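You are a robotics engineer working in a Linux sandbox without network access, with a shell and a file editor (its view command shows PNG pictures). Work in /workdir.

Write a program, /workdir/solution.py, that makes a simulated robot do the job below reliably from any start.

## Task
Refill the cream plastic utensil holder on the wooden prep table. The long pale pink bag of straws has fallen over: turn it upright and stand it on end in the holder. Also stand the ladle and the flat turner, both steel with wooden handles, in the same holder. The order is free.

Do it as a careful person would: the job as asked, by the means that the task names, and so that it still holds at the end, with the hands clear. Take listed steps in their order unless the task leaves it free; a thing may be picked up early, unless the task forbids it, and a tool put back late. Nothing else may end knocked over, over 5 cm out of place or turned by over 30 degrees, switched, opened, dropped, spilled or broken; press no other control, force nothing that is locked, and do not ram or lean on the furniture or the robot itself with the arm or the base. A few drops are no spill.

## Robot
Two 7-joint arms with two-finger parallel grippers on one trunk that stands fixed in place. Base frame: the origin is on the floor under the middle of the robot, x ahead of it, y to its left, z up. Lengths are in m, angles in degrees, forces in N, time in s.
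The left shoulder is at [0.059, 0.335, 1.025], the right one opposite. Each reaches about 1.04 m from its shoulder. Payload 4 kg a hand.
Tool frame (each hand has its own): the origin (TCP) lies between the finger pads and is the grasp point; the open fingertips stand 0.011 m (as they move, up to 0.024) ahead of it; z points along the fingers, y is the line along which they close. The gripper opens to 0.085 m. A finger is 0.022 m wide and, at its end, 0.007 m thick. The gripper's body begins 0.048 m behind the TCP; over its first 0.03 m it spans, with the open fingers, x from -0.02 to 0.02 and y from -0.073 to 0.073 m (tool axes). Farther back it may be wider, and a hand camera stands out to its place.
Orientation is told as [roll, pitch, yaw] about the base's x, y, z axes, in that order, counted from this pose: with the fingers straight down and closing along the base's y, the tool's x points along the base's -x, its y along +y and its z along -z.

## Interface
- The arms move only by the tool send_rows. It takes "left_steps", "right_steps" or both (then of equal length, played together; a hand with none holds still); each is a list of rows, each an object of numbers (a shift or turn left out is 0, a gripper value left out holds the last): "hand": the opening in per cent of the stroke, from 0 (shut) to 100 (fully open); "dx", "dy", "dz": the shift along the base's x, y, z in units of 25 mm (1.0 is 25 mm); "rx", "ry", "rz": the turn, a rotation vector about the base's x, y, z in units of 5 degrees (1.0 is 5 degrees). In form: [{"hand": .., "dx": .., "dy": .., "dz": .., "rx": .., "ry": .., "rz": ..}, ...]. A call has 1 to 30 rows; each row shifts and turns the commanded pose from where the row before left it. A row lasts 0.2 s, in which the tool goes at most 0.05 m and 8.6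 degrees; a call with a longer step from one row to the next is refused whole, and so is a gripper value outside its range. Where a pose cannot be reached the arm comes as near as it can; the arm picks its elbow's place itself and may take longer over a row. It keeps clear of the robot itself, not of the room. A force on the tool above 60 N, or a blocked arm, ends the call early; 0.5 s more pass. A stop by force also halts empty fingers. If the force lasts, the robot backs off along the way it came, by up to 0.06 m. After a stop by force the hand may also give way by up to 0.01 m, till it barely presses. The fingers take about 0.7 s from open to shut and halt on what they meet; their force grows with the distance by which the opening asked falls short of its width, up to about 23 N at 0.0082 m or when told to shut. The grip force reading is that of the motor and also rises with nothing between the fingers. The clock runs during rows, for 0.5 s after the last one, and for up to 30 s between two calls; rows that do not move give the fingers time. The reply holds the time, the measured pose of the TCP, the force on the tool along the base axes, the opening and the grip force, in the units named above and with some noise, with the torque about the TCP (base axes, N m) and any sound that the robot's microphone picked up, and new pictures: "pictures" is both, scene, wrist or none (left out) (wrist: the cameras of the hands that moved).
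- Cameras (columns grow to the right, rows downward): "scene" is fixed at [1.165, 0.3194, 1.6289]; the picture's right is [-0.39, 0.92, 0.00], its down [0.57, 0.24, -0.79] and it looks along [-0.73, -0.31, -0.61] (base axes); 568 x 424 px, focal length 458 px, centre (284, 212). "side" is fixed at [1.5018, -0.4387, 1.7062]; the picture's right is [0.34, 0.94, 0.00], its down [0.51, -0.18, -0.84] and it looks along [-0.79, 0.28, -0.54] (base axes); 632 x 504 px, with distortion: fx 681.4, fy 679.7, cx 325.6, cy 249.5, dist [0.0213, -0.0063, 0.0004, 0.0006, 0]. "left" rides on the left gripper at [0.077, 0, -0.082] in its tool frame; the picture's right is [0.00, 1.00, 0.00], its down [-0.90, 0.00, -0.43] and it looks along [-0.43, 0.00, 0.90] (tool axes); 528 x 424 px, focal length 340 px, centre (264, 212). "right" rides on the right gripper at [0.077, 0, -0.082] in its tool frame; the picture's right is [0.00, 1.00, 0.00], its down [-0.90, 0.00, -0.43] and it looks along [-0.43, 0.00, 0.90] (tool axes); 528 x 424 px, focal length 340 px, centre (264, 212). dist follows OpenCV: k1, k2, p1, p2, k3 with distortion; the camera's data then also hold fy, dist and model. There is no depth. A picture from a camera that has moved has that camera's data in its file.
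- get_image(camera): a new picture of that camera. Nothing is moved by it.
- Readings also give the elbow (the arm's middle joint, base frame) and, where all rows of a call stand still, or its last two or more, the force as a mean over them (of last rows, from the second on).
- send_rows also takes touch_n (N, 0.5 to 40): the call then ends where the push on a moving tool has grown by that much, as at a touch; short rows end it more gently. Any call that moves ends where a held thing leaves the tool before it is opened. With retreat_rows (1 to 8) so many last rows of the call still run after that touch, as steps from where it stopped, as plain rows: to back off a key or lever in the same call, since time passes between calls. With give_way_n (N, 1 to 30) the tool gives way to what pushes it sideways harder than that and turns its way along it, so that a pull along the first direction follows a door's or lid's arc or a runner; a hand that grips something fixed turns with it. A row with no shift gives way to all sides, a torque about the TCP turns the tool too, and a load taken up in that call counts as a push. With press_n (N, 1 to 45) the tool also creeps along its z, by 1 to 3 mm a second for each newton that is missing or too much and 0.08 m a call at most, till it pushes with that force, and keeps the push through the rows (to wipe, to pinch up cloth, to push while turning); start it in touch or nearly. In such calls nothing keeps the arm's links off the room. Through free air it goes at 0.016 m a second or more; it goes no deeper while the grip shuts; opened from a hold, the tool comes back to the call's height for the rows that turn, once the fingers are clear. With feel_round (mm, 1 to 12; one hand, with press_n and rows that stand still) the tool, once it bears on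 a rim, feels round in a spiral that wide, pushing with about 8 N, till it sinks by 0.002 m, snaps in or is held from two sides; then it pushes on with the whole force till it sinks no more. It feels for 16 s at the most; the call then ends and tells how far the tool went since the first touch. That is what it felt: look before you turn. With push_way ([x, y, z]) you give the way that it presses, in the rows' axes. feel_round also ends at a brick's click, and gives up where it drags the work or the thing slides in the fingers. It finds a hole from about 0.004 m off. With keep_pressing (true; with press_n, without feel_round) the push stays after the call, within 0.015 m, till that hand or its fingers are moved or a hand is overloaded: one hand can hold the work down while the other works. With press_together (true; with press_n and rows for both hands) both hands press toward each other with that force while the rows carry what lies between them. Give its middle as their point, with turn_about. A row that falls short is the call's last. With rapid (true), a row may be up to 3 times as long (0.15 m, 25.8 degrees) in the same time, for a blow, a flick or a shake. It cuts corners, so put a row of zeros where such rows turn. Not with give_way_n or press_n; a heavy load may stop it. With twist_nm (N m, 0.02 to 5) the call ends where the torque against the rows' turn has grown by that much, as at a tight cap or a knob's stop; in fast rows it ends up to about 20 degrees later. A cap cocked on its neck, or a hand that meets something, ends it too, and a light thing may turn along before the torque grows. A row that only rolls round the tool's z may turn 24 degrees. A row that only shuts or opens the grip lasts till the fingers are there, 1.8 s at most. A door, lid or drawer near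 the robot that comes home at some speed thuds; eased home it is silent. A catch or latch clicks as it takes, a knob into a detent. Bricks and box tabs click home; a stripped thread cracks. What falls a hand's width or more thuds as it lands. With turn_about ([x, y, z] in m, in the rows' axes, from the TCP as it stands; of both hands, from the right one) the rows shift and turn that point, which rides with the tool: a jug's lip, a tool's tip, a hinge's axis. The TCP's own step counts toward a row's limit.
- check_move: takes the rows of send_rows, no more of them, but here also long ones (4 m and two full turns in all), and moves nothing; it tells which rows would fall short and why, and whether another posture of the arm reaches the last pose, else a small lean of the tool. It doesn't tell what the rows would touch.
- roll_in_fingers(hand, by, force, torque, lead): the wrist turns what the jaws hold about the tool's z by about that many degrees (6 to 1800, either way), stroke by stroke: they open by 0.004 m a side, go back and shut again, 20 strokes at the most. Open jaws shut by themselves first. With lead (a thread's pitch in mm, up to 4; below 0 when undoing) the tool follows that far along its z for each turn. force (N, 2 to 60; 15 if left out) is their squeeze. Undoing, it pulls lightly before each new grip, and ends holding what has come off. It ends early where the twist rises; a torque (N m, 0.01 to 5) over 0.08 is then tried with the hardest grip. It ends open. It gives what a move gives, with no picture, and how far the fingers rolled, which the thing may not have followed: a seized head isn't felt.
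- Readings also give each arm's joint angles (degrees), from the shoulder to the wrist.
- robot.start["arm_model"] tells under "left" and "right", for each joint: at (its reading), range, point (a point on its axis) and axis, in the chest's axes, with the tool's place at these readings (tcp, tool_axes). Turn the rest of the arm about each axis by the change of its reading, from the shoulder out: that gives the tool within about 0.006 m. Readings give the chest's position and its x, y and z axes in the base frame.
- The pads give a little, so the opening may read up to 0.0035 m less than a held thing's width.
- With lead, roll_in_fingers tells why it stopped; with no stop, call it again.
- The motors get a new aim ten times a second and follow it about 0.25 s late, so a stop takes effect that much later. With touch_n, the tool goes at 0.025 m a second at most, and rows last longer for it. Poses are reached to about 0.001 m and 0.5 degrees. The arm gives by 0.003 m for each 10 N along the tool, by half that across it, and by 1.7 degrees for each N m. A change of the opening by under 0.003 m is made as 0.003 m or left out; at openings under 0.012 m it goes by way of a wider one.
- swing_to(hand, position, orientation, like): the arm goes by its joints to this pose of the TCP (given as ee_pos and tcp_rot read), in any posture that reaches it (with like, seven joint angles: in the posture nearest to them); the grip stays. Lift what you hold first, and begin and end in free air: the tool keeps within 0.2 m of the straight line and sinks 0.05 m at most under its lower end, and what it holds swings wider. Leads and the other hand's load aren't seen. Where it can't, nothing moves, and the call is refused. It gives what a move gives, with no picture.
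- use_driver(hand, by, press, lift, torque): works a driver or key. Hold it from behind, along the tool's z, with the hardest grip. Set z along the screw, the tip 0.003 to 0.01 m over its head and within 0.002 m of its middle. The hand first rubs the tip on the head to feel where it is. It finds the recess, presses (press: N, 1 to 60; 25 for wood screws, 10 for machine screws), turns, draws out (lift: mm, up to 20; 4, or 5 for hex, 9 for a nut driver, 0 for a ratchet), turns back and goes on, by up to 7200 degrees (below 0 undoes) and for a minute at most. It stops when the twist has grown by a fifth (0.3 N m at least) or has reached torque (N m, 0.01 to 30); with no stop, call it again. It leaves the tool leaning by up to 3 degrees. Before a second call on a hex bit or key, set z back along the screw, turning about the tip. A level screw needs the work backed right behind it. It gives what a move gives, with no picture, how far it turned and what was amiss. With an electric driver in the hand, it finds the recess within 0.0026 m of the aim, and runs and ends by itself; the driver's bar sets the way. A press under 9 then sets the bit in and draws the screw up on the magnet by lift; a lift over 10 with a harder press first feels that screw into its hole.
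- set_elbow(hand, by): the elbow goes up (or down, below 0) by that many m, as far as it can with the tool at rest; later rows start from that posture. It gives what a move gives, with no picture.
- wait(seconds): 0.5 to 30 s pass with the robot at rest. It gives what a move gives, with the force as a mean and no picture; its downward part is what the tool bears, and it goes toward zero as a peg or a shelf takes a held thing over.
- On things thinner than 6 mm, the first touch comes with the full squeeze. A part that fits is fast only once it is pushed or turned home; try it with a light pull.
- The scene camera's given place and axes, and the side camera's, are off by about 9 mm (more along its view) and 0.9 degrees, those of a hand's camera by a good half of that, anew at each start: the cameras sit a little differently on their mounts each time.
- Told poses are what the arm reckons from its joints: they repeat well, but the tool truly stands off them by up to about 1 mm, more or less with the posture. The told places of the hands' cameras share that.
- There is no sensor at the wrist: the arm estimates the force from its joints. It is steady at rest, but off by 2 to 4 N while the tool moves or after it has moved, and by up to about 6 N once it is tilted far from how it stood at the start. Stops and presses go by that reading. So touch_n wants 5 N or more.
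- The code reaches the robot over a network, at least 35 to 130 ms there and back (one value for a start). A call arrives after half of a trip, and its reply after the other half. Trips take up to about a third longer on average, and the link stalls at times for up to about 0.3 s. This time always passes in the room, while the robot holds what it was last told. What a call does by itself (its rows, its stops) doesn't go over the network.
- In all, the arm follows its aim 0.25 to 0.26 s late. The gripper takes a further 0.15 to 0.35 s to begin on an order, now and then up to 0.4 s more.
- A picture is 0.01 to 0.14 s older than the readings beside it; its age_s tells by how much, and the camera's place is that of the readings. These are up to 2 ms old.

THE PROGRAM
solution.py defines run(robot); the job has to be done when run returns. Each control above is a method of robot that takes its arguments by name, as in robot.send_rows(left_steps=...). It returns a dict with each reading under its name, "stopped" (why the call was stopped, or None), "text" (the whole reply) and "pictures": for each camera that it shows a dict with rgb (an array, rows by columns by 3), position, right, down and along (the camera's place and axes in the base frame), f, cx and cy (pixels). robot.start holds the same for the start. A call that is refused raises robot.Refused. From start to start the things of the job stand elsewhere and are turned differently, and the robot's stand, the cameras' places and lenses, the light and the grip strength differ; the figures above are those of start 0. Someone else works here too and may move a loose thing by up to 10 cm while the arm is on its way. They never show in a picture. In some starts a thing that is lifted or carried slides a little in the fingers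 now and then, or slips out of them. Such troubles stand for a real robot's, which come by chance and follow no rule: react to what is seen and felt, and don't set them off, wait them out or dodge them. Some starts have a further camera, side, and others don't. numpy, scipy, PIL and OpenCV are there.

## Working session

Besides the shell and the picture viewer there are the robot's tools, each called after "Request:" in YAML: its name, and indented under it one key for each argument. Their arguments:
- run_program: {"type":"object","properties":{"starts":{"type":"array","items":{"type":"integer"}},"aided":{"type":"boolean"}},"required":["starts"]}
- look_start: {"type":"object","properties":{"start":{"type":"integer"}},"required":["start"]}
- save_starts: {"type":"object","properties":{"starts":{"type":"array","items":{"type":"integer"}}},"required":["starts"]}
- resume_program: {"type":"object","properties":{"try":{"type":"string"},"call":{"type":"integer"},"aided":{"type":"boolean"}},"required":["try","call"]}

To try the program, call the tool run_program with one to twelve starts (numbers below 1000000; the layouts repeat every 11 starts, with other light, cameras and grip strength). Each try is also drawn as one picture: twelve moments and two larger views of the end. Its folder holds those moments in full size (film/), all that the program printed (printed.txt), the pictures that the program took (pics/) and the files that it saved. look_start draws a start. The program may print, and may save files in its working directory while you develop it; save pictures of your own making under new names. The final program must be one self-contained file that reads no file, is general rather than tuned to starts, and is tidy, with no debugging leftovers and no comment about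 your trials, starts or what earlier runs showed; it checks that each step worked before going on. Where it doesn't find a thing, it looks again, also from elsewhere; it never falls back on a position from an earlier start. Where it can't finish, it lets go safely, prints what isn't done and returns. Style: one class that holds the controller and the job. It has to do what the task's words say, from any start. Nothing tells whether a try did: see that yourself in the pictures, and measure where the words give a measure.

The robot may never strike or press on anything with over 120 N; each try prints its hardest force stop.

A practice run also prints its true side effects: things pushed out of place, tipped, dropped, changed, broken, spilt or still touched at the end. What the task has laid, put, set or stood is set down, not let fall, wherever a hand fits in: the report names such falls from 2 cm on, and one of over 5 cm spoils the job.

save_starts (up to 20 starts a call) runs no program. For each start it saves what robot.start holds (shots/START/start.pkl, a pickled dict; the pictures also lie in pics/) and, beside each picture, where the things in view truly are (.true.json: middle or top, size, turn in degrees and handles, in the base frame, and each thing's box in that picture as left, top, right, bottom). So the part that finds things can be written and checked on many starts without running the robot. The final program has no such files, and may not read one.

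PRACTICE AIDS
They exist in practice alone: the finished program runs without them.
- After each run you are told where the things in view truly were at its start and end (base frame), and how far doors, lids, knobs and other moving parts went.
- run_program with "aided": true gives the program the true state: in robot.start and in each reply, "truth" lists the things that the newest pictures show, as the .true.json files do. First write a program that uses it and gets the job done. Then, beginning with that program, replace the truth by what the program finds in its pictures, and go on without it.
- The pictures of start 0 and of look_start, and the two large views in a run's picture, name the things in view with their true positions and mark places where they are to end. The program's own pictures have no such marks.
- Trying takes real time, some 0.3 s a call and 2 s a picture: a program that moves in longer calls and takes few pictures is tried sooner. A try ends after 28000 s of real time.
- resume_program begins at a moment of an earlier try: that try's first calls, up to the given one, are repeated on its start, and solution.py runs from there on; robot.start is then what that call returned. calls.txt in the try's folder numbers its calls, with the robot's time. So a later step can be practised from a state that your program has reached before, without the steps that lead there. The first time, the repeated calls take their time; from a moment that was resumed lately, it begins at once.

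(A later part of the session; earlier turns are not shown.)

```bash
cd /workdir/dev; cat p0_head.py p1_move.py
```

```text
"""Refill the utensil holder: stand the bag of straws, the ladle and the turner in it.

Poses are 4x4 matrices in the base frame. A thing's own frame has its origin at the end it is to
stand on, z toward its other end, x out of its flat face and y across its width. The holder's
frame lies in the middle of its underside, with x along its length.
"""
import itertools

import cv2
import numpy as np
from scipy import ndimage, optimize, spatial
from scipy.spatial.transform import Rotation, Slerp

X, Y, Z = np.eye(3)
HANDS = ("left", "right")
OTHER = {"left": "right", "right": "left"}
FINGERS_DOWN = np.diag([-1.0, 1.0, -1.0])
STROKE = 0.085
EMPTY = 0.0008
TOUCH = 6
CELL = 0.0025
WAYPOINTS = 12
MOVED = 0.01
WOOD_RED = 0.22


def box(x, y, z):
    """Corners of the box that spans the three ranges."""
    return np.array(list(itertools.product(x, y, z)), float)


def ring(radius, x, z):
    """A circle in the plane of a thing's flat face, at the given x and round the given z."""
    angle = np.linspace(0, 2 * np.pi, 20, endpoint=False)
    return np.c_[np.full(20, x), radius * np.cos(angle), z + radius * np.sin(angle)]


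def rounded(half_x, half_y, radius, z):
    """A level rectangle with rounded corners."""
    angle = np.radians([90 * k + a for k in range(4) for a in (0.1, 30, 60, 89.9)])
    way = np.c_[np.cos(angle), np.sin(angle)]
    return np.c_[np.sign(way) * [half_x - radius, half_y - radius] + radius * way, np.full(16, z)]


USUAL_TABLE_HEIGHT = 0.78
RIM, FLOOR = 0.21, 0.004
OUTER, INNER = np.array([0.075, 0.05]), np.array([0.071, 0.046])
LENGTH = {"bag": 0.19, "ladle": 0.284, "turner": 0.30}
HANDLE_LENGTH = 0.1
UTENSILS = ("ladle", "turner")
LYING_FACES = (("turner", 1), ("ladle", 1), ("ladle", -1))

# Each thing as a list of convex parts. A utensil's parts are its handle, shaft and head.
PARTS = {
    "holder": [np.r_[rounded(*OUTER, 0.008, 0), rounded(*OUTER, 0.008, RIM)],
               rounded(*INNER, 0.004, RIM)],
    "bag": [np.r_[box((-0.016, 0.016), (-0.028, 0.028), (0, 0.11)),
                  box((-0.011, 0.011), (-0.023, 0.023), (0.19,))]],
    "ladle": [box((-0.004, 0.004), (-0.009, 0.009), (0.184, 0.284)),
              box((-0.001, 0.001), (-0.004, 0.004), (0.064, 0.184)),
              np.r_[ring(0.034, 0.022, 0.034), ring(0.028, 0.007, 0.034),
                    ring(0.012, -0.004, 0.034)]],
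    "turner": [box((-0.004, 0.004), (-0.009, 0.009), (0.2, 0.3)),
               box((-0.001, 0.001), (-0.004, 0.004), (0.074, 0.2)),
               box((-0.003, -0.001), (-0.033, 0.033), (0, 0.074))],
}


def unit(vector):
    return vector / np.linalg.norm(vector, axis=-1, keepdims=True)


def shift(vector):
    pose = np.eye(4)
    pose[:3, 3] = vector
    return pose


def turn(axis, degrees, about=(0, 0, 0)):
    """The motion that turns about an axis through a point."""
    pose = np.eye(4)
    pose[:3, :3] = Rotation.from_rotvec(np.radians(degrees) * unit(axis)).as_matrix()
    pose[:3, 3] = about - pose[:3, :3] @ about
    return pose


def frame(origin, z, x):
    """The pose with the given origin and z, and its x as near to the given one as can be."""
    z = unit(z)
    x = unit(x - z * (x @ z))
    pose = shift(origin)
    pose[:3, :3] = np.c_[x, np.cross(z, x), z]
    return pose


def level(degrees):
    return np.array([np.cos(np.radians(degrees)), np.sin(np.radians(degrees)), 0])


def bearing(vector):
    return np.degrees(np.arctan2(vector[1], vector[0]))


def place(pose, points):
    return points @ pose[:3, :3].T + pose[:3, 3]


def raised(pose, height):
    return shift(height * Z) @ pose


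def between(start, end):
    """The pose of one frame as seen from another."""
    return np.linalg.inv(start) @ end


def difference(start, end):
    """The shift and the rotation vector that lead from one pose to another."""
    spin = Rotation.from_matrix(end[:3, :3] @ start[:3, :3].T).as_rotvec()
    return end[:3, 3] - start[:3, 3], spin


def apart(start, end):
    """How far two poses differ, a radian counting as 0.15 m."""
    move, spin = difference(start, end)
    return np.linalg.norm(move) + 0.15 * np.linalg.norm(spin)


def blend(start, end, share):
    move, spin = difference(start, end)
    pose = shift(start[:3, 3] + share * move)
    pose[:3, :3] = Rotation.from_rotvec(share * spin).as_matrix() @ start[:3, :3]
    return pose


def project(view, points):
    """Pixel positions of base-frame points; those behind the camera land far outside."""
    local = (points - view["pose"][:3, 3]) @ view["pose"][:3, :3]
    pixels = view["centre"] + view["f"] * local[..., :2] / np.maximum(local[..., 2:], 1e-3)
    return np.clip(pixels, -20000, 20000).astype(np.float32)


def sample(image, pixels):
    """The image's values at a 2-d array of pixel positions, zero outside it."""
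    return cv2.remap(image, pixels.astype(np.float32), None, cv2.INTER_LINEAR)


def ahead_of(view, points):
    """How far points lie beyond the nearest plane at which a camera sees anything."""
    return (points - view["pose"][:3, 3]) @ view["pose"][:3, 2] - 0.02


def silhouette(view, points):
    """The mask of the points' convex hull in a view, leaving out its part behind the camera."""
    mask, depth = np.zeros(view["rgb"].shape[:2], np.uint8), ahead_of(view, points)
    front, back = depth > 0, depth <= 0
    if front.any():
        share = depth[front, None] / (depth[front, None] - depth[back])
        cuts = points[front, None] + share[..., None] * (points[back] - points[front, None])
        pixels = project(view, np.r_[points[front], cuts.reshape(-1, 3)])
        cv2.fillConvexPoly(mask, cv2.convexHull(np.int32(pixels * 8)), 1, shift=3)
    return mask


def fingertip(opening):
    """How far the fingertips stand ahead of the TCP; they swing forward as they shut."""
    return min(0.024, np.sqrt(0.0572 ** 2 - (opening / 2 - 0.005) ** 2) - 0.032)


def gripper_boxes(opening):
    """Boxes round a hand, as (low corner, high corner) in the tool frame."""
    half, tip = opening / 2, fingertip(opening)
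    spans = [(-0.011, 0.011, half + 0.013, tip - 0.036, tip),
             (-0.018, 0.018, half + 0.021, tip - 0.044, tip - 0.036),
             (-0.020, 0.020, 0.8 * half + 0.037, -0.045, tip - 0.044),
             (-0.020, 0.020, 0.4 * half + 0.058, -0.098, -0.045),
             (-0.036, 0.036, 0.038, -0.310, -0.078),
             (-0.055, -0.03, 0.022, -0.128, -0.080),
             (0.0300, 0.099, 0.022, -0.132, -0.076),
             (0.0300, 0.086, 0.046, -0.172, -0.138)]
    return np.array([[(x0, -y, z0), (x1, y, z1)] for x0, x1, y, z0, z1 in spans])


def clearance(tool, opening, points):
    """The distance from a hand to the nearest of the points, up to 0.1 m."""
    local = place(np.linalg.inv(tool), points)
    local = local[(np.abs(local - [0, 0, -0.14]) < [0.2, 0.18, 0.27]).all(1), None]
    low, high = gripper_boxes(opening).transpose(1, 0, 2)
    outside = np.maximum(low - local, local - high)
    gaps = np.linalg.norm(np.maximum(outside, 0), axis=2) + np.minimum(outside.max(2), 0)
    return gaps.min(initial=0.1)


def surface(parts):
    """Points along the edges of convex parts."""
    points = [np.linspace(a, b, 2 + int(np.linalg.norm(a - b) / 0.008))
              for part in parts for face in part[spatial.ConvexHull(part).simplices]
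              for a, b in itertools.combinations(face, 2)]
    points = np.concatenate(points)
    return points[np.unique(np.rint(points / 0.006), axis=0, return_index=True)[1]]


def detours(start, route, body, shoulder):
    """Variants of a route, each with a cost.

    They turn sooner or later, bend toward the shoulder, and keep the body's lowest point up.
    """
    shares = np.linspace(0, 1, WAYPOINTS + 1)[1:]
    inward = np.sin(np.pi * shares)[:, None] * unit((shoulder - route[:, :3, 3]) * [1, 1, 0])
    spins = Slerp([0, *shares], Rotation.from_matrix([start[:3, :3], *route[:, :3, :3]]))
    first, last = (place(pose, body)[:, 2].min() for pose in (start, route[-1]))
    ramps = np.minimum(first + 0.4 * shares, last + 0.4 * (1 - shares))
    summits = ((min(first, last) - 0.1, 0.04), (max(first, last), 0), (max(first, last) + 0.06, 0.06))
    for haste in (1, 0.65, 1.5):
        turned = route.copy()
        turned[:, :3, :3] = spins(shares ** haste).as_matrix()
        lowest = (turned[:, 2, :3] @ body.T).min(1) + turned[:, 2, 3]
        for (summit, toll), pull in itertools.product(summits, (0, 0.07, 0.14)):
            poses = turned.copy()
            poses[:, :3, 3] += pull * inward + np.outer((ramps.clip(None, summit) - lowest).clip(0), Z)
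            yield poses, toll + pull + 0.04 * (haste != 1)


def distance_field(obstacles):
    """A function that tells, to about a centimetre, how far points are from the obstacles."""
    def index(points):
        cells = np.rint((points - [0.1, -0.9, 0.7]) / 0.01).astype(int).clip(0, np.array(free.shape) - 1)
        return tuple(np.moveaxis(cells, -1, 0))

    free = np.ones((90, 180, 55), bool)
    free[index(obstacles)] = False
    field = ndimage.distance_transform_edt(free, 0.01)
    return lambda points: field[index(points)]


SURFACE = {name: surface(PARTS[name]) for name in LENGTH}
SURFACE["holder"] = np.concatenate([
    np.linspace(a, b, 2 + int(np.linalg.norm(a - b) / 0.008)) for z in np.linspace(0, RIM, 11)
    for a, b in zip(rounded(*OUTER, 0.008, z), np.roll(rounded(*OUTER, 0.008, z), 1, 0))])
HAND_CORNERS = np.concatenate([box(*span.T) for span in (*gripper_boxes(STROKE), gripper_boxes(0)[0])])
CAMERA_MOUNT = frame((0.077, 0, -0.082), np.array([-0.43, 0, 0.903]), Y)

# How far the fingers open to take a thing, how they close on it, and how high the hand goes.
APPROACH = {"bag": STROKE, "ladle": 0.045, "turner": 0.045}
GRIP_WIDTH = {"bag": (EMPTY, 0.03), "handle": (0.014, 0.022), "shaft": (0.004, 0.012)}
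HOVER = 0.25
ENTRY = RIM + 0.035
LEAVE = 0.13

# Pinched by its top, the soft bag hangs like this in the tool frame once the hand is tilted.
BAG_GRIP = turn(Y, -40) @ frame(0.171 * Z, -Z, -X)
# Above the rim the hand keeps the bag nearer to the mouth's middle, and may tilt further.
BAG_ENTRY = shift([-0.025, 0, -0.017]) @ turn(Y, 12)
# Tilting about this point keeps the fingertips off the end wall and the hand's body off the rim.
BAG_PIVOT = np.array([-0.039, 0, -0.02])
# How far the hanging bag's foot swings forward for each degree that the hand tilts.
BAG_SWING = 0.0017

# The left hand's tour over the table as (position, yaw, pitch); the right hand mirrors it.
TOUR = [((0.45, 0.38, 1.18), 30, 0), ((0.52, 0.20, 1.15), 90, 0), ((0.56, 0.30, 1.17), 170, 15),
        ((0.50, 0.22, 1.17), 250, 0), ((0.47, 0.19, 1.17), 195, -8)]
REST = [-12, 14, -8, 66, 2, 100, 150]


class Refill:
    """Finds the things, plans and makes the arms' moves, and sees the job through."""

    def __init__(self, robot):
        self.robot = robot
        self.now = dict(robot.start)
        self.arms = {hand: {key: np.array(value) for key, value in model.items()}
                     for hand, model in robot.start["arm_model"].items()}
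        self.mount_error = {camera: np.eye(4) for camera in (*HANDS, "scene")}
        self.table = USUAL_TABLE_HEIGHT
        self.cells = np.mgrid[0.25:0.9:CELL, -0.8:0.8:CELL, :1].reshape(3, -1, 640).transpose(1, 2, 0)
        self.table_edge = None
        self.clutter = np.empty((0, 3))
        self.holder = None
        self.lying = {}
        self.inside = {}
        self.straws = np.empty((0, 3))
        self.standing = set()
        self.grasps_tried = []
        self.blocked = []
        self.holding = None
        self.trail = []
        self.log = []  # DEV
        self.began = __import__("time").time()  # DEV

    def trace(self, *words):  # DEV
        print("%.0f" % self.now["clock"], *[np.round(w, 3) if isinstance(w, (float, np.floating, np.ndarray)) else w for w in words])  # DEV
#DEV
    # ---------------------------------------------------------------- moving

    def pose(self, hand):
        pose = shift(self.now[hand + "_ee_pos"])
        angles = Rotation.from_euler("xyz", self.now[hand + "_tcp_rot"], degrees=True)
        pose[:3, :3] = angles.as_matrix() @ FINGERS_DOWN
        return pose

    def joints(self, hand):
        return np.array(self.now[hand + "_joint angles"], float)

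    def opening(self, hand):
        return self.now[hand + "_opening"]

    def rows(self, hand, poses):
        """The rows that lead a hand from where it is through the poses."""
        rows = []
        for start, end in zip([self.pose(hand), *poses], poses):
            move, spin = difference(start, end)
            values = np.r_[move / 0.025, np.degrees(spin) / 5].tolist()
            rows.append(dict(zip(("dx", "dy", "dz", "rx", "ry", "rz"), values)))
        return rows

    def in_reach(self, hand, poses):
        reply = self.robot.check_move(**{hand + "_steps": self.rows(hand, list(poses))})
        if "fall short" in reply["text"]: self.trace("short", reply["text"])  # DEV
        return "fall short" not in reply["text"]

    def play(self, paths, pace, opening=None, **options):
        """Lead each hand through its poses in even steps. Returns why it was stopped, or None."""
        steps = {}
        for hand, poses in paths.items():
            poses = [self.pose(hand), *poses]
            run = np.cumsum([0] + [max(np.linalg.norm(move) / 0.05, np.linalg.norm(spin) / 0.15, 1e-6)
                                   for move, spin in map(difference, poses, poses[1:])])
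            marks = np.linspace(0, run[-1], int(run[-1] / pace) + 2)[1:]
            legs = np.clip(np.searchsorted(run, marks), 1, len(run) - 1)
            steps[hand] = [blend(poses[i - 1], poses[i], (mark - run[i - 1]) / (run[i] - run[i - 1]))
                           for i, mark in zip(legs, marks)]
        count = max(map(len, steps.values())) + 1
        for first in range(0, count, 30):
            rows = {hand + "_steps": self.rows(hand, (poses + poses[-1:] * count)[:count][first:][:30])
                    for hand, poses in steps.items()}
            if opening is not None:
                for hand_rows in rows.values():
                    hand_rows[0]["hand"] = 100 * opening / STROKE
            self.now.update(self.robot.send_rows(**rows, **options))
            if self.now["stopped"]:
                self.trace("stopped", self.now["stopped"][:110])  # DEV
                return self.now["stopped"]
        return None

    def move(self, hand, poses, pace=0.85, opening=None):
        """Move through free air; anything but a clean arrival is an error."""
        if not self.in_reach(hand, poses):
            raise RuntimeError("the arm cannot go the planned way")
        if self.holding:
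            self.trail += [self.pose(hand), *poses[:-1]]
        stopped = self.play({hand: poses}, pace, opening)
        self.trace("  moved", hand, self.pose(hand)[:3, 3], self.joints(hand).round(), self.opening(hand))  # DEV
        if stopped or np.linalg.norm(difference(self.pose(hand), poses[-1])[0]) > 0.01:
            raise RuntimeError(stopped or "the hand fell short")

    def feel(self, hand, pose):
        """Move slowly to a pose. Returns how far from it a touch has stopped the hand."""
        for force in (TOUCH, TOUCH + 2, TOUCH + 2):
            before = self.pose(hand)
            stopped = self.play({hand: [pose]}, 0.1, touch_n=force)
            if not stopped or np.linalg.norm(difference(before, self.pose(hand))[0]) < 0.004:
                break
            if np.linalg.norm(difference(self.pose(hand), pose)[0]) < 0.02:
                break
        self.trace("  felt", hand, self.pose(hand)[:3, 3], difference(self.pose(hand), pose)[0], self.now[hand + "_force"])  # DEV
        return np.linalg.norm(difference(self.pose(hand), pose)[0])

    def grip(self, hand, opening):
        self.now.update(self.robot.send_rows(**{hand + "_steps": [{"hand": 100 * opening / STROKE}]}))
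        self.trace("  grip", hand, opening, self.opening(hand), self.now[hand + "_grasp_force"])  # DEV

    @staticmethod
    def tour_pose(hand, position, yaw, pitch):
        pose = turn(Z, yaw, position) @ frame(position, -Z, -X) @ turn(Y, pitch)
        mirror = np.diag([1, 1 if hand == "left" else -1, 1, 1])
        return mirror @ pose @ mirror

    def rise(self, hand, height):
        """Lift a hand straight up to a height above the table, unless it is there already."""
        pose = self.pose(hand)
        if pose[2, 3] < self.table + height - 0.02:
            self.play({hand: [raised(pose, self.table + height - pose[2, 3])]}, 0.85)

    def travel(self, hand, goals, keep_off=()):
        """Take an empty hand to the best of some (pose, cost) where it is clear of given points."""
        other = spatial.cKDTree(self.way_so_far(OTHER[hand])["swept"])
        avoided = spatial.cKDTree(np.array([*other.data, *keep_off]))
        options = [([goal], cost, {}) for goal, cost in goals
                   if avoided.query(place(goal, np.outer([0, -0.1, -0.2, -0.3], Z)))[0].min() > 0.18]
        for way in self.extend([self.way_so_far(hand)], lambda _: options):
            if apart(self.pose(hand), way["end"]) < 0.02:
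                return True
            if (other.query(way["swept"][6:])[0].min() > 0.15 and avoided.query(way["swept"][-6:])[0].min() > 0.17
                    and self.in_reach(hand, way["legs"][0])):
                return not self.play({hand: way["legs"][0]}, 0.85, STROKE)
        return False

    def rest(self):
        """Bring the empty hands to their own sides, with the arms in their most relaxed posture."""
        for hand in HANDS:
            self.rise(hand, 0.36)
        for hand in sorted(HANDS, key=lambda hand: -abs(self.pose(hand)[1, 3])):
            goal = self.tour_pose(hand, *TOUR[0])
            if not self.travel(hand, [(goal, 0)]) or np.abs(self.joints(hand) - REST).max() > 35:
                self.rise(hand, 0.36 if apart(self.pose(hand), goal) < 0.03 else 0.46)
                angles = Rotation.from_matrix(goal[:3, :3] @ FINGERS_DOWN).as_euler("xyz", True)
                self.now.update(self.robot.swing_to(hand=hand, position=goal[:3, 3].tolist(),
                                                    orientation=angles.tolist(), like=REST))
            if self.opening(hand) < STROKE - 0.003:
                self.grip(hand, STROKE)

    # ---------------------------------------------------------------- the arms' reach

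    def chain(self, hand, joints):
        """For rows of joint angles: a point on each axis, the axes, and the tool's pose."""
        arm = self.arms[hand]
        spin = np.tile(np.eye(3), (len(joints), 1, 1))
        offset = np.array(self.robot.start["chest position"])
        points, axes = [], []
        for angle, point, axis in zip(np.radians(joints - arm["at"]).T, arm["point"], unit(arm["axis"])):
            points.append(spin @ point + offset)
            axes.append(spin @ axis)
            spin = spin @ Rotation.from_rotvec(np.outer(angle, axis)).as_matrix()
            offset = points[-1] - spin @ point
        tool = np.tile(np.eye(4), (len(joints), 1, 1))
        tool[:, :3, :3], tool[:, :3, 3] = spin @ arm["tool_axes"].T, spin @ arm["tcp"] + offset
        return np.stack(points, 1), np.stack(axes, 1), tool

    def reach_step(self, hand, joints, targets, wish=0):
        """The change of the joints, nearest to the wished one, that takes the tool to the targets.

        Also returns how far the tool is from them now.
        """
        points, axes, tool = self.chain(hand, joints)
        twist = Rotation.from_matrix(targets[:, :3, :3] @ tool[:, :3, :3].transpose(0, 2, 1))
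        error = np.c_[(targets - tool)[:, :3, 3], 0.3 * twist.as_rotvec()]
        slopes = np.concatenate([np.cross(axes, tool[:, None, :3, 3] - points), 0.3 * axes], 2)
        gram = slopes.transpose(0, 2, 1) @ slopes + 1e-4 * np.eye(6)
        wish = np.radians(wish + 0 * joints)[..., None]
        change = wish + slopes @ np.linalg.solve(gram, error[..., None] - slopes.transpose(0, 2, 1) @ wish)
        return np.degrees(change[..., 0]), np.linalg.norm(error, axis=1)

    def postures(self, hand, joints, goals, roll_first):
        """For each row of joint angles, the nearest posture that reaches its goal, or comes near it.

        With roll_first, the last joint begins by taking up the turn about the tool's own axis.
        """
        low, high = self.arms[hand]["range"].T
        _, axes, tool = self.chain(hand, joints)
        spin = Rotation.from_matrix(goals[:, :3, :3] @ tool[:, :3, :3].transpose(0, 2, 1)).as_quat()
        end = joints.copy()
        end[:, 6] += roll_first * 2 * np.degrees(np.arctan2((spin[:, :3] * axes[:, 6]).sum(1), spin[:, 3]))
        for _ in range(25):
            change = self.reach_step(hand, end, goals, 0.3 * (joints - end) * (np.arange(7) < 6))[0]
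            end += change * np.minimum(1, 20 / np.abs(change).max(1, keepdims=True).clip(1))
            end[:, 6] = (end[:, 6] + 180) % 360 - 180
            end[:, :6] = end[:, :6].clip(low[:6], high[:6])
        return end

    def skeleton(self, hand, joints):
        """For rows of joint angles: six points from the elbow to the TCP."""
        points, _, tool = self.chain(hand, joints)
        elbow, wrist, tcp = points[:, 3], points[:, 5], tool[:, :3, 3]
        return np.stack([elbow, (elbow + wrist) / 2, wrist, (2 * wrist + tcp) / 3,
                         (wrist + 2 * tcp) / 3, tcp], 1)

    def follow(self, hand, joints, paths):
        """Foresee how an arm tracks each of many paths, moving its joints as little as it can.

        Returns the last joint angles, a cost for the strain on the way (infinite where the arm
        fails or comes near the trunk or the table) and the points that the arm sweeps.
        """
        low, high = self.arms[hand]["range"].T
        strain, swept = np.zeros(len(paths)), []
        for targets in paths.transpose(1, 0, 2, 3):
            for share in (1 / 3, 1 / 2, 1, 1, 1):
                change, miss = self.reach_step(hand, joints, targets)
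                joints = np.clip(joints + share * change, low, high)
            spare = np.minimum(joints - low, high - joints)
            room = np.minimum(spare.min(1), (joints[:, 3] - low[3]) / 2)
            arm = self.skeleton(hand, joints)
            sound = ((miss < 0.003) & (room > 3) & (arm[:, :3, 2].min(1) > self.table + 0.25)
                     & (np.linalg.norm(arm[..., :2], axis=2).min(1) > 0.11))
            cost = np.maximum(0, 1 - room / 20) ** 2 + 3 * np.maximum(0, self.table + 0.45 - arm[:, 0, 2])
            strain = np.maximum(strain, np.where(sound, cost, np.inf))
            swept.append(arm)
        return joints, strain, np.concatenate(swept, 1)

    def way_so_far(self, hand):
        """The empty way, which begins and ends where the hand is."""
        return {"hand": hand, "end": self.pose(hand), "joints": self.joints(hand), "legs": [],
                "swept": self.skeleton(hand, self.joints(hand)[None])[0], "cost": 0}

    def extend(self, ways, options, held=None):
        """Lengthen ways of one hand by a leg that the arm can follow and that touches nothing.

        options(way) lists (poses, cost, notes): the hand travels to the first of the poses and
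        then passes straight through the others. Returns the best few new ways, cheapest first.
        """
        trials = [dict(way, **notes, start=way["end"], poses=np.array(poses), cost=way["cost"] + cost)
                  for way in ways for poses, cost, notes in options(way)]
        if not trials:
            return []
        hand, joints = ways[0]["hand"], np.array([trial["joints"] for trial in trials])
        straight = np.array([trial["poses"] for trial in trials])
        ends = np.array([self.postures(hand, joints, straight[:, 0], roll) for roll in (False, True)])
        effort = np.abs(ends - joints).max(2) / 600
        outlook = effort + [self.follow(hand, end, straight)[1] for end in ends]
        better = outlook.argmin(0), np.arange(len(trials))
        ends, effort, outlook = ends[better], effort[better], outlook[better] + [way["cost"] for way in trials]
        candidates = []
        for i in np.argsort(outlook)[:min(16, np.isfinite(outlook).sum())]:
            route = self.chain(hand, np.linspace(joints[i], ends[i], WAYPOINTS + 1)[1:])[2]
            route[-1] = straight[i, 0]
            trial = trials[i]
            trial["body"] = np.r_[HAND_CORNERS, place(trial["grip"], SURFACE[held][::3])] if held else HAND_CORNERS
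            for poses, toll in detours(trial["start"], route, trial["body"], self.arms[hand]["point"][1]):
                candidates.append((i, np.r_[poses, straight[i, 1:]], trial["cost"] + effort[i] + toll))
        if not candidates:
            return []
        origins, paths, costs = map(np.array, zip(*candidates))
        ends, strain, swept = self.follow(hand, joints[origins], paths)
        if held:
            grips = np.array([trials[i]["grip"] for i in origins])
            costs = costs + self.harm_of_drop(held, paths @ grips[:, None])
        distance = distance_field(self.obstacles(held))
        best = {}
        for k in np.argsort(costs + strain)[:np.isfinite(strain).sum()]:
            way = trials[origins[k]]
            if origins[k] not in best and self.is_clear(way, paths[k, :WAYPOINTS], distance):
                best[origins[k]] = dict(way, end=paths[k, -1], joints=ends[k], cost=costs[k] + strain[k],
                                        legs=way["legs"] + [paths[k]], swept=np.r_[way["swept"], swept[k]])
        if held and getattr(self, "diag", 0): print(*[(hand, trials[i].get("shape"), round(bearing(straight[i, 0, :3, 2])), round(outlook[i], 2), int(np.isfinite(strain[origins == i]).sum()), round(best[i]["cost"], 2) if i in best else None, joints[i].round()) for i in dict.fromkeys(origins)], sep="\n")  # DEV
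        return list(best.values())

    def harm_of_drop(self, name, paths):
        """For rows of a held thing's poses, a cost for passing over the floor or over other things."""
        middles = (paths @ [0, 0, LENGTH[name] / 2, 1])[..., :2]
        costs = 1.5 * ~self.over_table(middles, 0.02)
        if len(self.clutter):
            costs = costs + 0.7 * (spatial.cKDTree(self.clutter[:, :2]).query(middles)[0] < 0.03)
        return costs.mean(1) + 0.2 * costs.max(1)

    @staticmethod
    def is_clear(way, route, distance):
        """Whether the hand, and what it holds, keep their distance from the obstacles on a route."""
        points = np.array([place(pose, way["body"]) for pose in (way["start"], *route)])
        gaps = distance(np.concatenate([points, (points[1:] + points[:-1]) / 2])).min(1)
        return gaps.min() >= min(0.025, gaps[0], gaps[WAYPOINTS])
```

```bash
cd /workdir/dev; cat p3_plan.py
```

```text
    # ---------------------------------------------------------------- planning

    def obstacles(self, *left_out):
        """Points on everything that is known to be on the table, but for the named things."""
        poses = {name: self.holder @ pose for name, pose in self.inside.items()}
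        poses.update(self.lying, holder=self.holder)
        return np.concatenate([self.clutter] + [place(pose, SURFACE[name]) for name, pose in poses.items()
                                                if name not in left_out and pose is not None])

    def grasp(self, name, pose, distance, tilt, camera_side):
        """The tool's pose with the fingertips round a lying thing, at a distance from its top."""
        along = unit(pose[:3, 2] * [1, 1, 0])
        spot = place(pose, (LENGTH[name] - distance) * Z) - (0.011 if name == "bag" else 0.002) * Z
        tool = turn(np.cross(Z, along), tilt, spot) @ frame(spot + 0.024 * Z, -Z, camera_side * along)
        return raised(tool, 0.011 * np.sin(np.radians(abs(tilt))))

    def top_grasps(self, name):
        """Grasps (distance, tilt, camera side, cost) by which a thing can be stood in the holder."""
        if name == "bag":
            return [(0.023, 15, 1, 0), (0.023, 8, 1, 0.2), (0.023, 0, 1, 0.5)]
        return [(0.035, tilt, side, (tilt - 10) ** 2 / 1000 + 0.2 * (side < 0))
                for tilt, side in ((20, 1), (30, 1), (10, 1), (0, 1), (30, -1), (20, -1), (10, -1))]

    def middle_grasps(self, name):
        """Grasps by which a thing can be laid down elsewhere."""
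        distances = (0.1, 0.08, 0.12, 0.06, 0.14) if name == "bag" else (0.085, 0.05, 0.02, 0.13, 0.17)
        return [(distance, tilt, side, 0.15 * rank + abs(tilt) / 100)
                for rank, distance in enumerate(distances) for tilt in (0, 15, -15) for side in (1, -1)]

    def picks(self, name, pose, grasps, least_gap):
        """The options for taking up a lying thing. A grasp that has been tried before costs more."""
        options, obstacles = [], self.obstacles(name)
        for *shape, cost in grasps:
            tool = self.grasp(name, pose, *shape)
            gap = clearance(tool, APPROACH[name], obstacles)
            cost += 0.2 * self.grasps_tried.count((name, *shape))
            if gap > least_gap:
                options.append(([raised(tool, HOVER), tool, raised(tool, HOVER)],
                                cost + 40 * max(0, 0.025 - gap),
                                {"shape": tuple(shape), "grip": between(tool, pose)}))
        return sorted(options, key=lambda option: option[1])[:7]

    def slots(self, name):
        """Poses in the holder's frame in which a thing will stay standing, each with a cost.

        The bag stands at one end. A utensil stands on its head at the other end and leans on a
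        long wall; the ladle leans best with its bowl open to the middle, and toward a corner.
        """
        if name == "bag":
            return [(turn(Z, end) @ shift([0.045, 0, RIM - 0.022]) @ turn(Y, 5)
                     @ frame(-0.171 * Z, Z, -X), 0) for end in (0, 180)]
        poses = {(wall, swing, face, along): self.leaning(name, wall, swing, face, along)
                 for wall, swing, face, along in itertools.product(
                     (1, -1), (0, 15, -15, 30, -30), (1, -1), np.linspace(-0.034, 0.034, 9))}
        costs = {key: self.crowding(name, pose) + abs(key[1]) / 100 + 0.4 * (pose[2, 2] < 0.98)
                 for key, pose in poses.items()}
        least, best = min(costs.values()), {}
        for key, pose in poses.items():
            blocked = sum(np.linalg.norm(foot - pose[:2, 3]) < 0.015 for foot in self.blocked)
            cost = costs[key] - least + blocked
            if costs[key] < least + 1.5 and cost < best.get(key[:3], (None, np.inf))[1]:
                best[key[:3]] = pose, cost
        return list(best.values())

    @staticmethod
    def leaning(name, wall, swing, face, along):
        """The pose of a utensil that stands in the holder and leans on one of its long walls."""
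        outward = level(90 * wall + swing)
        lean = 5 if name == "turner" else 7 if face < 0 else 13
        pose = turn(np.cross(Z, outward), lean) @ frame(0 * Z, Z, face * outward)
        pose = turn(Y, 3 * np.sign(along) * (name == "ladle")) @ pose
        pose = raised(pose, FLOOR - place(pose, SURFACE[name])[:, 2].min())
        at_rim = place(pose, box((-0.004, 0.004), (-0.009, 0.009), (RIM - pose[2, 3],)))
        pose[:2, 3] = along, wall * (INNER[1] - 0.0015 - (wall * at_rim[:, 1]).max())
        return pose

    def crowding(self, name, pose):
        """A cost for what a utensil's head comes close to on its way down to a pose in the holder."""
        points = place(pose, SURFACE[name])
        head = points[points[:, 2] < 0.08, :2]
        cost = 200 * max(0, 0.005 - (INNER - np.abs(head)).min()) + 8 * (0.034 - abs(pose[0, 3]))
        others = [(place(known, SURFACE[other]), 2.5) for other, known in self.inside.items()]
        for spots, weight in (*others, (self.straws, 5)):
            if len(spots):
                gaps = spatial.distance.cdist(head, spots[:, :2]).min(1)
                nearness = np.clip(1.3 - gaps / 0.007, 0, 1)
                cost += nearness.max() + weight * nearness.mean()
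        return cost

    def insertions(self, name, grip, slots):
        """The options for standing a held thing in the holder and drawing the hand away."""
        obstacles = self.obstacles(name, "holder" if name == "bag" else None)
        options = []
        for slot, cost in slots:
            tool = self.holder @ slot @ np.linalg.inv(grip)
            gap = min(clearance(raised(tool, height), 0.045, obstacles) for height in (0, 0.04, 0.08))
            near_wall = (tool[:3, 2] * [1, 1, 0]) @ (self.holder @ slot)[:3, 2] < 0
            entry = tool @ BAG_ENTRY if name == "bag" else tool
            if gap > 0.003:
                options.append(([raised(entry, ENTRY), raised(entry, ENTRY / 2), tool, raised(tool, LEAVE)],
                                cost + 40 * max(0, 0.012 - gap) + (name == "ladle" and near_wall),
                                {"slot": slot, "grip": grip}))
        return options

    def free_places(self, name):
        """Poses near a lying thing, nearest first, in which there would be room round its top."""
        pose, obstacles = self.lying[name], self.obstacles(name)
        ground = spatial.cKDTree(obstacles[:, :2])
        middle, steps = place(pose, LENGTH[name] / 2 * Z), np.linspace(-0.21, 0.21, 15)
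        changes = [(5 * np.hypot(x, y) + 5 * max(x, 0) + abs(yaw) / 200, x, y, yaw)
                   for x, y, yaw in itertools.product(steps, steps, range(-150, 181, 30))]
        for cost, x, y, yaw in sorted(changes)[1:]:
            laid = shift([x, y, 0]) @ turn(Z, yaw, middle) @ pose
            points = place(laid, SURFACE[name][::4])
            gaps = (clearance(self.grasp(name, laid, *grasp[:3]), APPROACH[name], obstacles)
                    for grasp in self.top_grasps(name)[:3])
            if (self.over_table(points, 0.02).all() and np.abs(points[:, 1]).max() < 0.62
                    and ground.query(points[:, :2])[0].min() > 0.02 and any(gap > 0.025 for gap in gaps)):
                yield laid, cost

    def better_places(self, name, slots):
        """Those of the free places from which a hand could stand the thing in the holder."""
        for laid, cost in itertools.islice(self.free_places(name), 60):
            if ways := self.ways_in(name, laid, slots):
                yield laid, cost + min(way["cost"] for way in ways)

    def layings(self, name, grip, places):
        """The options for laying a held thing down at one of the places."""
        obstacles, options = self.obstacles(name), []
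        for laid, cost in places:
            tool = laid @ np.linalg.inv(grip)
            gap = clearance(tool, APPROACH[name], obstacles)
            if gap > 0.005:
                options.append(([raised(tool, HOVER), tool, raised(tool, HOVER)],
                                cost + 40 * max(0, 0.025 - gap), {"laid": laid}))
        return options

    def viewpoints(self, target, distance, elevations):
        """Tool poses whose camera looks at the target, upright or upside down."""
        for yaw, elevation, roll in itertools.product(range(0, 360, 15), elevations, (1, -1)):
            back = turn(level(yaw - 90), elevation)[:3, :3] @ level(yaw)
            camera = frame(target + distance * back, -back, roll * level(yaw + 90))
            yield camera @ np.linalg.inv(CAMERA_MOUNT)

    def post_watcher(self, way):
        """Put the idle hand where its camera sees the holder, and the held thing from the side."""
        hand, hinge = OTHER[way["hand"]], way["end"][:3, 1]
        goals = []
        for tool in self.viewpoints(place(self.holder, (RIM + 0.05) * Z), 0.46, (20, 32, 44)):
            side_on = abs(np.cross(Z, tool[:3, 1]) @ hinge) if "slot" in way else 1
            goals.append((tool, 3 * max(0, 0.75 - side_on)))
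        return self.travel(hand, goals, way["swept"])

    def choose(self, ways):
        """The best of the ways that is within reach, with the other hand posted to watch."""
        for way in sorted(ways, key=lambda way: way["cost"])[:8]:
            if self.post_watcher(way) and self.in_reach(way["hand"], np.concatenate(way["legs"])):
                self.trace("watch", self.pose(OTHER[way["hand"]])[:3, 3], self.pose(OTHER[way["hand"]])[:3, 2], np.cross(Z, self.pose(OTHER[way["hand"]])[:3, 1]) @ way["end"][:3, 1])  # DEV
                self.trace("way", way["hand"], way["cost"], way.get("shape"), "heading", bearing(way["end"][:3, 2]), way["slot"][:3, 3] if "slot" in way else place(way["laid"], 0.12 * Z))  # DEV
                return way
        return None

    def ways(self, name, picks, options):
        """Each hand's best whole ways: to one of the picks, then to one of options(way)."""
        ways = []
        for hand, side in zip(HANDS, (1, -1)):
            own = [(poses, cost + 5 * max(0, -side * poses[1][1, 3]), notes) for poses, cost, notes in picks]
            ways += self.extend(self.extend([self.way_so_far(hand)], lambda _: own), options, name)
        return ways

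    def ways_in(self, name, pose, slots):
        """The ways to take a thing that lies at a pose by its top and to stand it in the holder."""
        def options(way):
            return self.insertions(name, BAG_GRIP if name == "bag" else way["grip"], slots)

        return self.ways(name, self.picks(name, pose, self.top_grasps(name), 0.012), options)
```

```bash
cd /workdir/dev; cat p4_job.py
```

```text
    # ---------------------------------------------------------------- taking stock

    def tour(self, offset):
        """Pictures of the whole table from both hands."""
        self.rest()
        views = [self.look(hand) for hand in HANDS]
        for position, yaw, pitch in TOUR[1:]:
            stop = np.add(position, offset)
            self.play({hand: [self.tour_pose(hand, stop, yaw, pitch)] for hand in HANDS}, 0.9)
            views += [self.look(hand) for hand in HANDS]
        return views

    def take_stock(self):
        """Find the holder, what stands in it and what lies on the table, looking again if need be."""
        views = []
        for offset in ((0, 0, 0), (0, 0.16, 0.02), (-0.06, -0.04, 0.06)):
            first = not views and self.holder is None
            if first:
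                views = [self.make_view(hand, self.robot.start["pictures"][hand]) for hand in HANDS]
            views += self.tour(offset)
            for hand in HANDS if first else ():
                self.calibrate(hand, [view for view in views if view["camera"] == hand])
            if not self.attempt(self.find_holder, views):
                continue
            if self.table_edge is None:
                self.find_table(views)
                self.align_scene_camera()
            found = self.find_utensils(views, set(UTENSILS) - self.standing)
            found["bag"] = self.find_bag(views)
            self.lying = {name: pose for name, pose in found.items()
                          if pose is not None and name not in self.standing}
            self.inside = {name: pose for name, pose in self.inside.items() if name not in self.lying}
            self.clutter = self.find_clutter(views)
            if len(self.lying) < len(LENGTH):
                self.check_holder([])
            if all(name in self.lying or name in self.standing for name in LENGTH):
                return

    def look_into_holder(self):
        """Pictures of the holder's mouth from several sides, steeply from above."""
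        views, target = [], place(self.holder, RIM * Z)
        for hand in sorted(HANDS, key=lambda hand: np.linalg.norm(self.pose(hand)[:3, 3] - target)):
            start = self.pose(hand)
            for _ in range(3):
                goals = [(tool, apart(start, tool))
                         for tool in self.viewpoints(target, 0.3, (62, 74, 84))
                         if all(np.linalg.norm((tool @ CAMERA_MOUNT - view["pose"])[:3, 3]) > 0.1
                                for view in views)]
                if not self.travel(hand, goals):
                    break
                views.append(self.look(hand))
            if len(views) >= 2:
                break
            self.rest()
        return views

    def check_holder(self, side_views):
        """Look in the holder for all that does not lie on the table, and note how it stands."""
        views = self.look_into_holder()
        self.find_holder(views + side_views)
        self.standing = set()
        for name in sorted(set(UTENSILS) - set(self.lying), key=lambda name: (name not in self.inside, name)):
            pose = self.find_utensil_inside(views + side_views, name)
            if pose is not None:
                self.inside[name] = pose
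                self.standing.add(name)
        straws = self.find_bag_inside(views)
        self.trace("straws", len(straws), *([straws.min(0), straws.mean(0), straws.max(0)] if len(straws) else []))  # DEV
        if "bag" in self.lying:
            self.straws = np.empty((0, 3))
        elif (straws[:, 2] > 0.12).sum() > 40:
            self.straws = straws
            self.standing.add("bag")

    # ---------------------------------------------------------------- the job

    def look_again(self, name, hand):
        """The pose of the thing under a hand. It is an error if it has been moved far."""
        view, old = self.look(hand), self.lying[name]
        if name == "bag":
            pose = self.find_bag([view], old)
        else:
            support, pose = self.best_fit([self.without_holder(view)], name, [old], self.flat_twists)
            self.trace("again", name, support, apart(old, pose))  # DEV
            pose = pose if support > 0.5 else None
        top = shift((LENGTH[name] - 0.03) * Z)
        if pose is None or apart(old @ top, pose @ top) > 0.03:
            raise RuntimeError(f"the {name} is no longer where it was")
        return pose

    def watch_holder(self, hand):
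        """Make sure, with the idle hand's camera, that the holder is where the hand expects it."""
        if self.find_holder([self.look(OTHER[hand])]) > 2 * MOVED:
            raise RuntimeError("the holder has been moved")

    def shut(self, hand):
        """Shut the fingers. Where they stall on thin film with little force, they pinch anew."""
        self.grip(hand, 0)
        for _ in range(3):
            if self.opening(hand) < 0.008 and self.now[hand + "_grasp_force"] < 14:
                self.grip(hand, 0.008)
                self.grip(hand, 0)

    def pick(self, name, way, gently=False):
        """Take a lying thing up and carry it to the first of the way's straight poses."""
        hand, distance = way["hand"], way["shape"][0]
        self.move(hand, way["legs"][0][:WAYPOINTS], opening=STROKE)
        for height in (0.12, 0.045):
            self.lying[name] = self.look_again(name, hand)
            tool = self.grasp(name, self.lying[name], *way["shape"])
            self.move(hand, [raised(tool, height)], opening=APPROACH[name])
        self.watch_holder(hand)
        self.look_again(name, hand)
        self.grasps_tried.append((name, *way["shape"]))
        if self.feel(hand, tool) > 0.005:
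            raise RuntimeError(f"the fingers met something over the {name}")
        if gently:
            self.grip(hand, 0.02)
        else:
            self.shut(hand)
        self.holding, self.trail = (name, hand), []
        least, most = GRIP_WIDTH["bag" if name == "bag" else "handle" if distance < HANDLE_LENGTH else "shaft"]
        if not least < self.opening(hand) < most:
            raise RuntimeError(f"the fingers did not close on the {name}")
        self.move(hand, [raised(tool, HOVER)], 0.6)
        self.move(hand, way["legs"][1][:WAYPOINTS], 0.7)

    def line_up(self, name, hand, grip):
        """Carry a held thing to above the best place for it in the holder. Returns the way."""
        slots = self.slots(name)
        way = self.choose(self.extend([self.way_so_far(hand)],
                                      lambda _: self.insertions(name, grip, slots), name))
        if way is None:
            raise RuntimeError(f"the {name} cannot be lined up with the holder")
        self.move(hand, way["legs"][0][:WAYPOINTS], 0.6)
        return way

    def aim(self, name, way):
        """Over the holder, see how the thing sits in the hand. Returns the way that puts it in."""
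        hand = way["hand"]
        for _ in range(4):
            self.now.update(self.robot.wait(seconds=0.8))
            views = [self.look(camera) for camera in (OTHER[hand], hand)]
            self.find_holder(views)
            grip = BAG_GRIP if name == "bag" else self.find_in_hand(views[:1], name, hand, way["grip"])
            if grip is None or self.opening(hand) < EMPTY:
                raise RuntimeError(f"the {name} is not seen in the hand")
            for poses, _, notes in self.insertions(name, grip, [(way["slot"], 0)]):
                if apart(self.pose(hand), poses[0]) < 0.02 and self.in_reach(hand, poses):
                    return dict(way, poses=poses, **notes)
            way = self.line_up(name, hand, grip)
        raise RuntimeError(f"the {name} does not keep still in the hand")

    def bag_points(self, hand):
        """Points in the held bag, but for its part in the holder, as seen from two sides."""
        views = [self.look(camera) for camera in (OTHER[hand], "scene")]
        return self.find_bag_in_air(views, self.pose(hand)[:3, 3])

    def lower_bag(self, way):
        """Let the bag down into the holder and let go of it.

        Below the rim the fingers' linkage would wedge between the long walls, so they part only a
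        little until it is out.
        """
        way = self.aim("bag", way)
        hand, (entry, _, goal, above) = way["hand"], way["poses"]
        points = self.bag_points(hand) - self.pose(hand)[:3, 3]
        foot = points[points[:, 2] < -0.125]
        self.trace("hang", len(points), len(foot), foot.mean(0) @ np.c_[level(bearing(entry[:3, 2])), entry[:3, 1], Z] if len(foot) else None)  # DEV
        if len(foot) < 100 or np.linalg.norm(foot.mean(0)[:2]) > 0.07:
            raise RuntimeError("the bag does not hang straight from the hand")
        over = place(np.linalg.inv(self.holder), entry[:3, 3] + foot.mean(0))[:2]
        entry = shift(self.holder[:3, :2] @ (np.clip(over, [-0.02, 0], [0.02, 0]) - over)) @ entry
        lag = 0.006 - foot.mean(0) @ level(bearing(goal[:3, 2]))
        goal = goal @ turn(Y, np.clip(lag / BAG_SWING, 0, 15), BAG_PIVOT)
        self.move(hand, [entry, raised(entry, -0.1), raised(goal, 0.045)], 0.3)
        beside = np.abs(place(np.linalg.inv(self.holder), self.bag_points(hand)))[:, :2] > OUTER + 0.005
        self.trace("outside", len(beside), beside.any(1).sum())  # DEV
        if beside.any(1).sum() > 60 or self.feel(hand, goal) > 0.012:
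            raise RuntimeError("the bag did not go into the holder")
        self.holding, self.straws = None, place(way["slot"], SURFACE["bag"])
        self.grip(hand, 0.0125)
        self.move(hand, [raised(goal, 0.018)], 0.15)
        self.grip(hand, 0.03)
        self.move(hand, [raised(goal, 0.05)], 0.2)
        self.move(hand, [above], opening=STROKE)

    def lower_utensil(self, name, way):
        """Let a utensil down until its head bears on the holder's floor, and let go of it."""
        for tolerance in (0.02, 0.02, 0.035, 0.035):
            way = self.aim(name, way)
            hand, (entry, _, goal, above) = way["hand"], way["poses"]
            self.move(hand, [entry], 0.3)
            if self.feel(hand, raised(goal, -0.015)) < 0.015 + tolerance:
                break
            self.blocked.append(way["slot"][:2, 3])
            self.play({hand: [entry]}, 0.3)
            if self.opening(hand) < EMPTY:
                raise RuntimeError(f"the {name} has slipped from the hand")
            way = self.line_up(name, hand, way["grip"])
        else:
            raise RuntimeError(f"something is in the {name}'s way in the holder")
        self.watch_holder(hand)
        self.holding, self.inside[name], self.blocked = None, way["slot"], []
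        self.grip(hand, APPROACH[name])
        self.move(hand, [raised(self.pose(hand), 0.07)], 0.3)
        self.move(hand, [above], opening=STROKE)

    def put_in(self, name):
        """One try at standing a thing in the holder, or at making it ready to be taken."""
        self.rest()
        slots = self.slots(name)
        way = self.choose(self.ways_in(name, self.lying[name], slots))
        if way is None:
            self.lay_aside(name, slots)
            return
        self.pick(name, way)
        if name == "bag":
            self.lower_bag(way)
        else:
            self.lower_utensil(name, way)
        del self.lying[name]
        self.check_holder([self.look(camera) for camera in HANDS])
        if name not in self.standing:
            raise RuntimeError(f"the {name} is not seen in the holder")

    def lay_aside(self, name, slots):
        """Lay a thing down at a place from which it can be taken by its top and put in."""
        picks = self.picks(name, self.lying[name], self.middle_grasps(name), 0)
        places, way = self.better_places(name, slots), None
        while way is None:
            some = list(itertools.islice(places, 5)) if picks else []
            if not some:
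                raise RuntimeError(f"there is no way to take the {name}")
            way = self.choose(self.ways(name, picks, lambda way: self.layings(name, way["grip"], some)))
        self.pick(name, way, gently=name == "bag")
        hand, (_, down, up) = way["hand"], way["poses"]
        self.move(hand, [raised(down, 0.1)], 0.6)
        if self.feel(hand, down) > 0.015:
            raise RuntimeError(f"something is in the way where the {name} was to lie")
        self.holding, self.lying[name] = None, way["laid"]
        self.grip(hand, APPROACH[name])
        self.move(hand, [up])

    def let_go(self):
        """After trouble: lay what is still in the hand back where it came from."""
        if not self.holding:
            return
        (name, hand), self.holding = self.holding, None
        if self.trail and self.opening(hand) > EMPTY:
            self.play({hand: [*self.trail[:0:-1], raised(self.trail[0], 0.1)]}, 0.6)
        if self.trail and self.opening(hand) > EMPTY:
            self.feel(hand, self.trail[0])
        if not self.trail or self.opening(hand) > EMPTY:
            self.grip(hand, APPROACH[name])

    def attempt(self, step, *arguments):
        """Run a step. Returns whether it went through, and tells what was amiss if not."""
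        try:
            step(*arguments)
        except (RuntimeError, ValueError, cv2.error, self.robot.Refused) as trouble:
            if isinstance(trouble, (ValueError, cv2.error)): print("0", __import__("traceback").format_exc())  # DEV
            print(f"Trouble: {trouble}")
            return False
        return True

    def work(self):
        tries = dict.fromkeys(LENGTH, 0)
        self.attempt(self.take_stock)
        while todo := [name for name in LENGTH if name in self.lying and tries[name] < 10]:
            if todo[0] in SKIP: tries[todo[0]] = 99; continue  # DEV
            tries[todo[0]] += 1
            self.trace("==", todo[0], "real", __import__("time").time() - self.began)  # DEV
            if not self.attempt(self.put_in, todo[0]):
                self.attempt(self.let_go)
                self.attempt(self.take_stock)
        self.attempt(self.rest)
        undone = ", ".join(name for name in LENGTH if name not in self.standing)
        print(f"Not seen standing in the holder: {undone}" if undone else "All three stand in the holder.")


def run(robot):
    return dev_run(robot)  # DEV
    Refill(robot).work()
```

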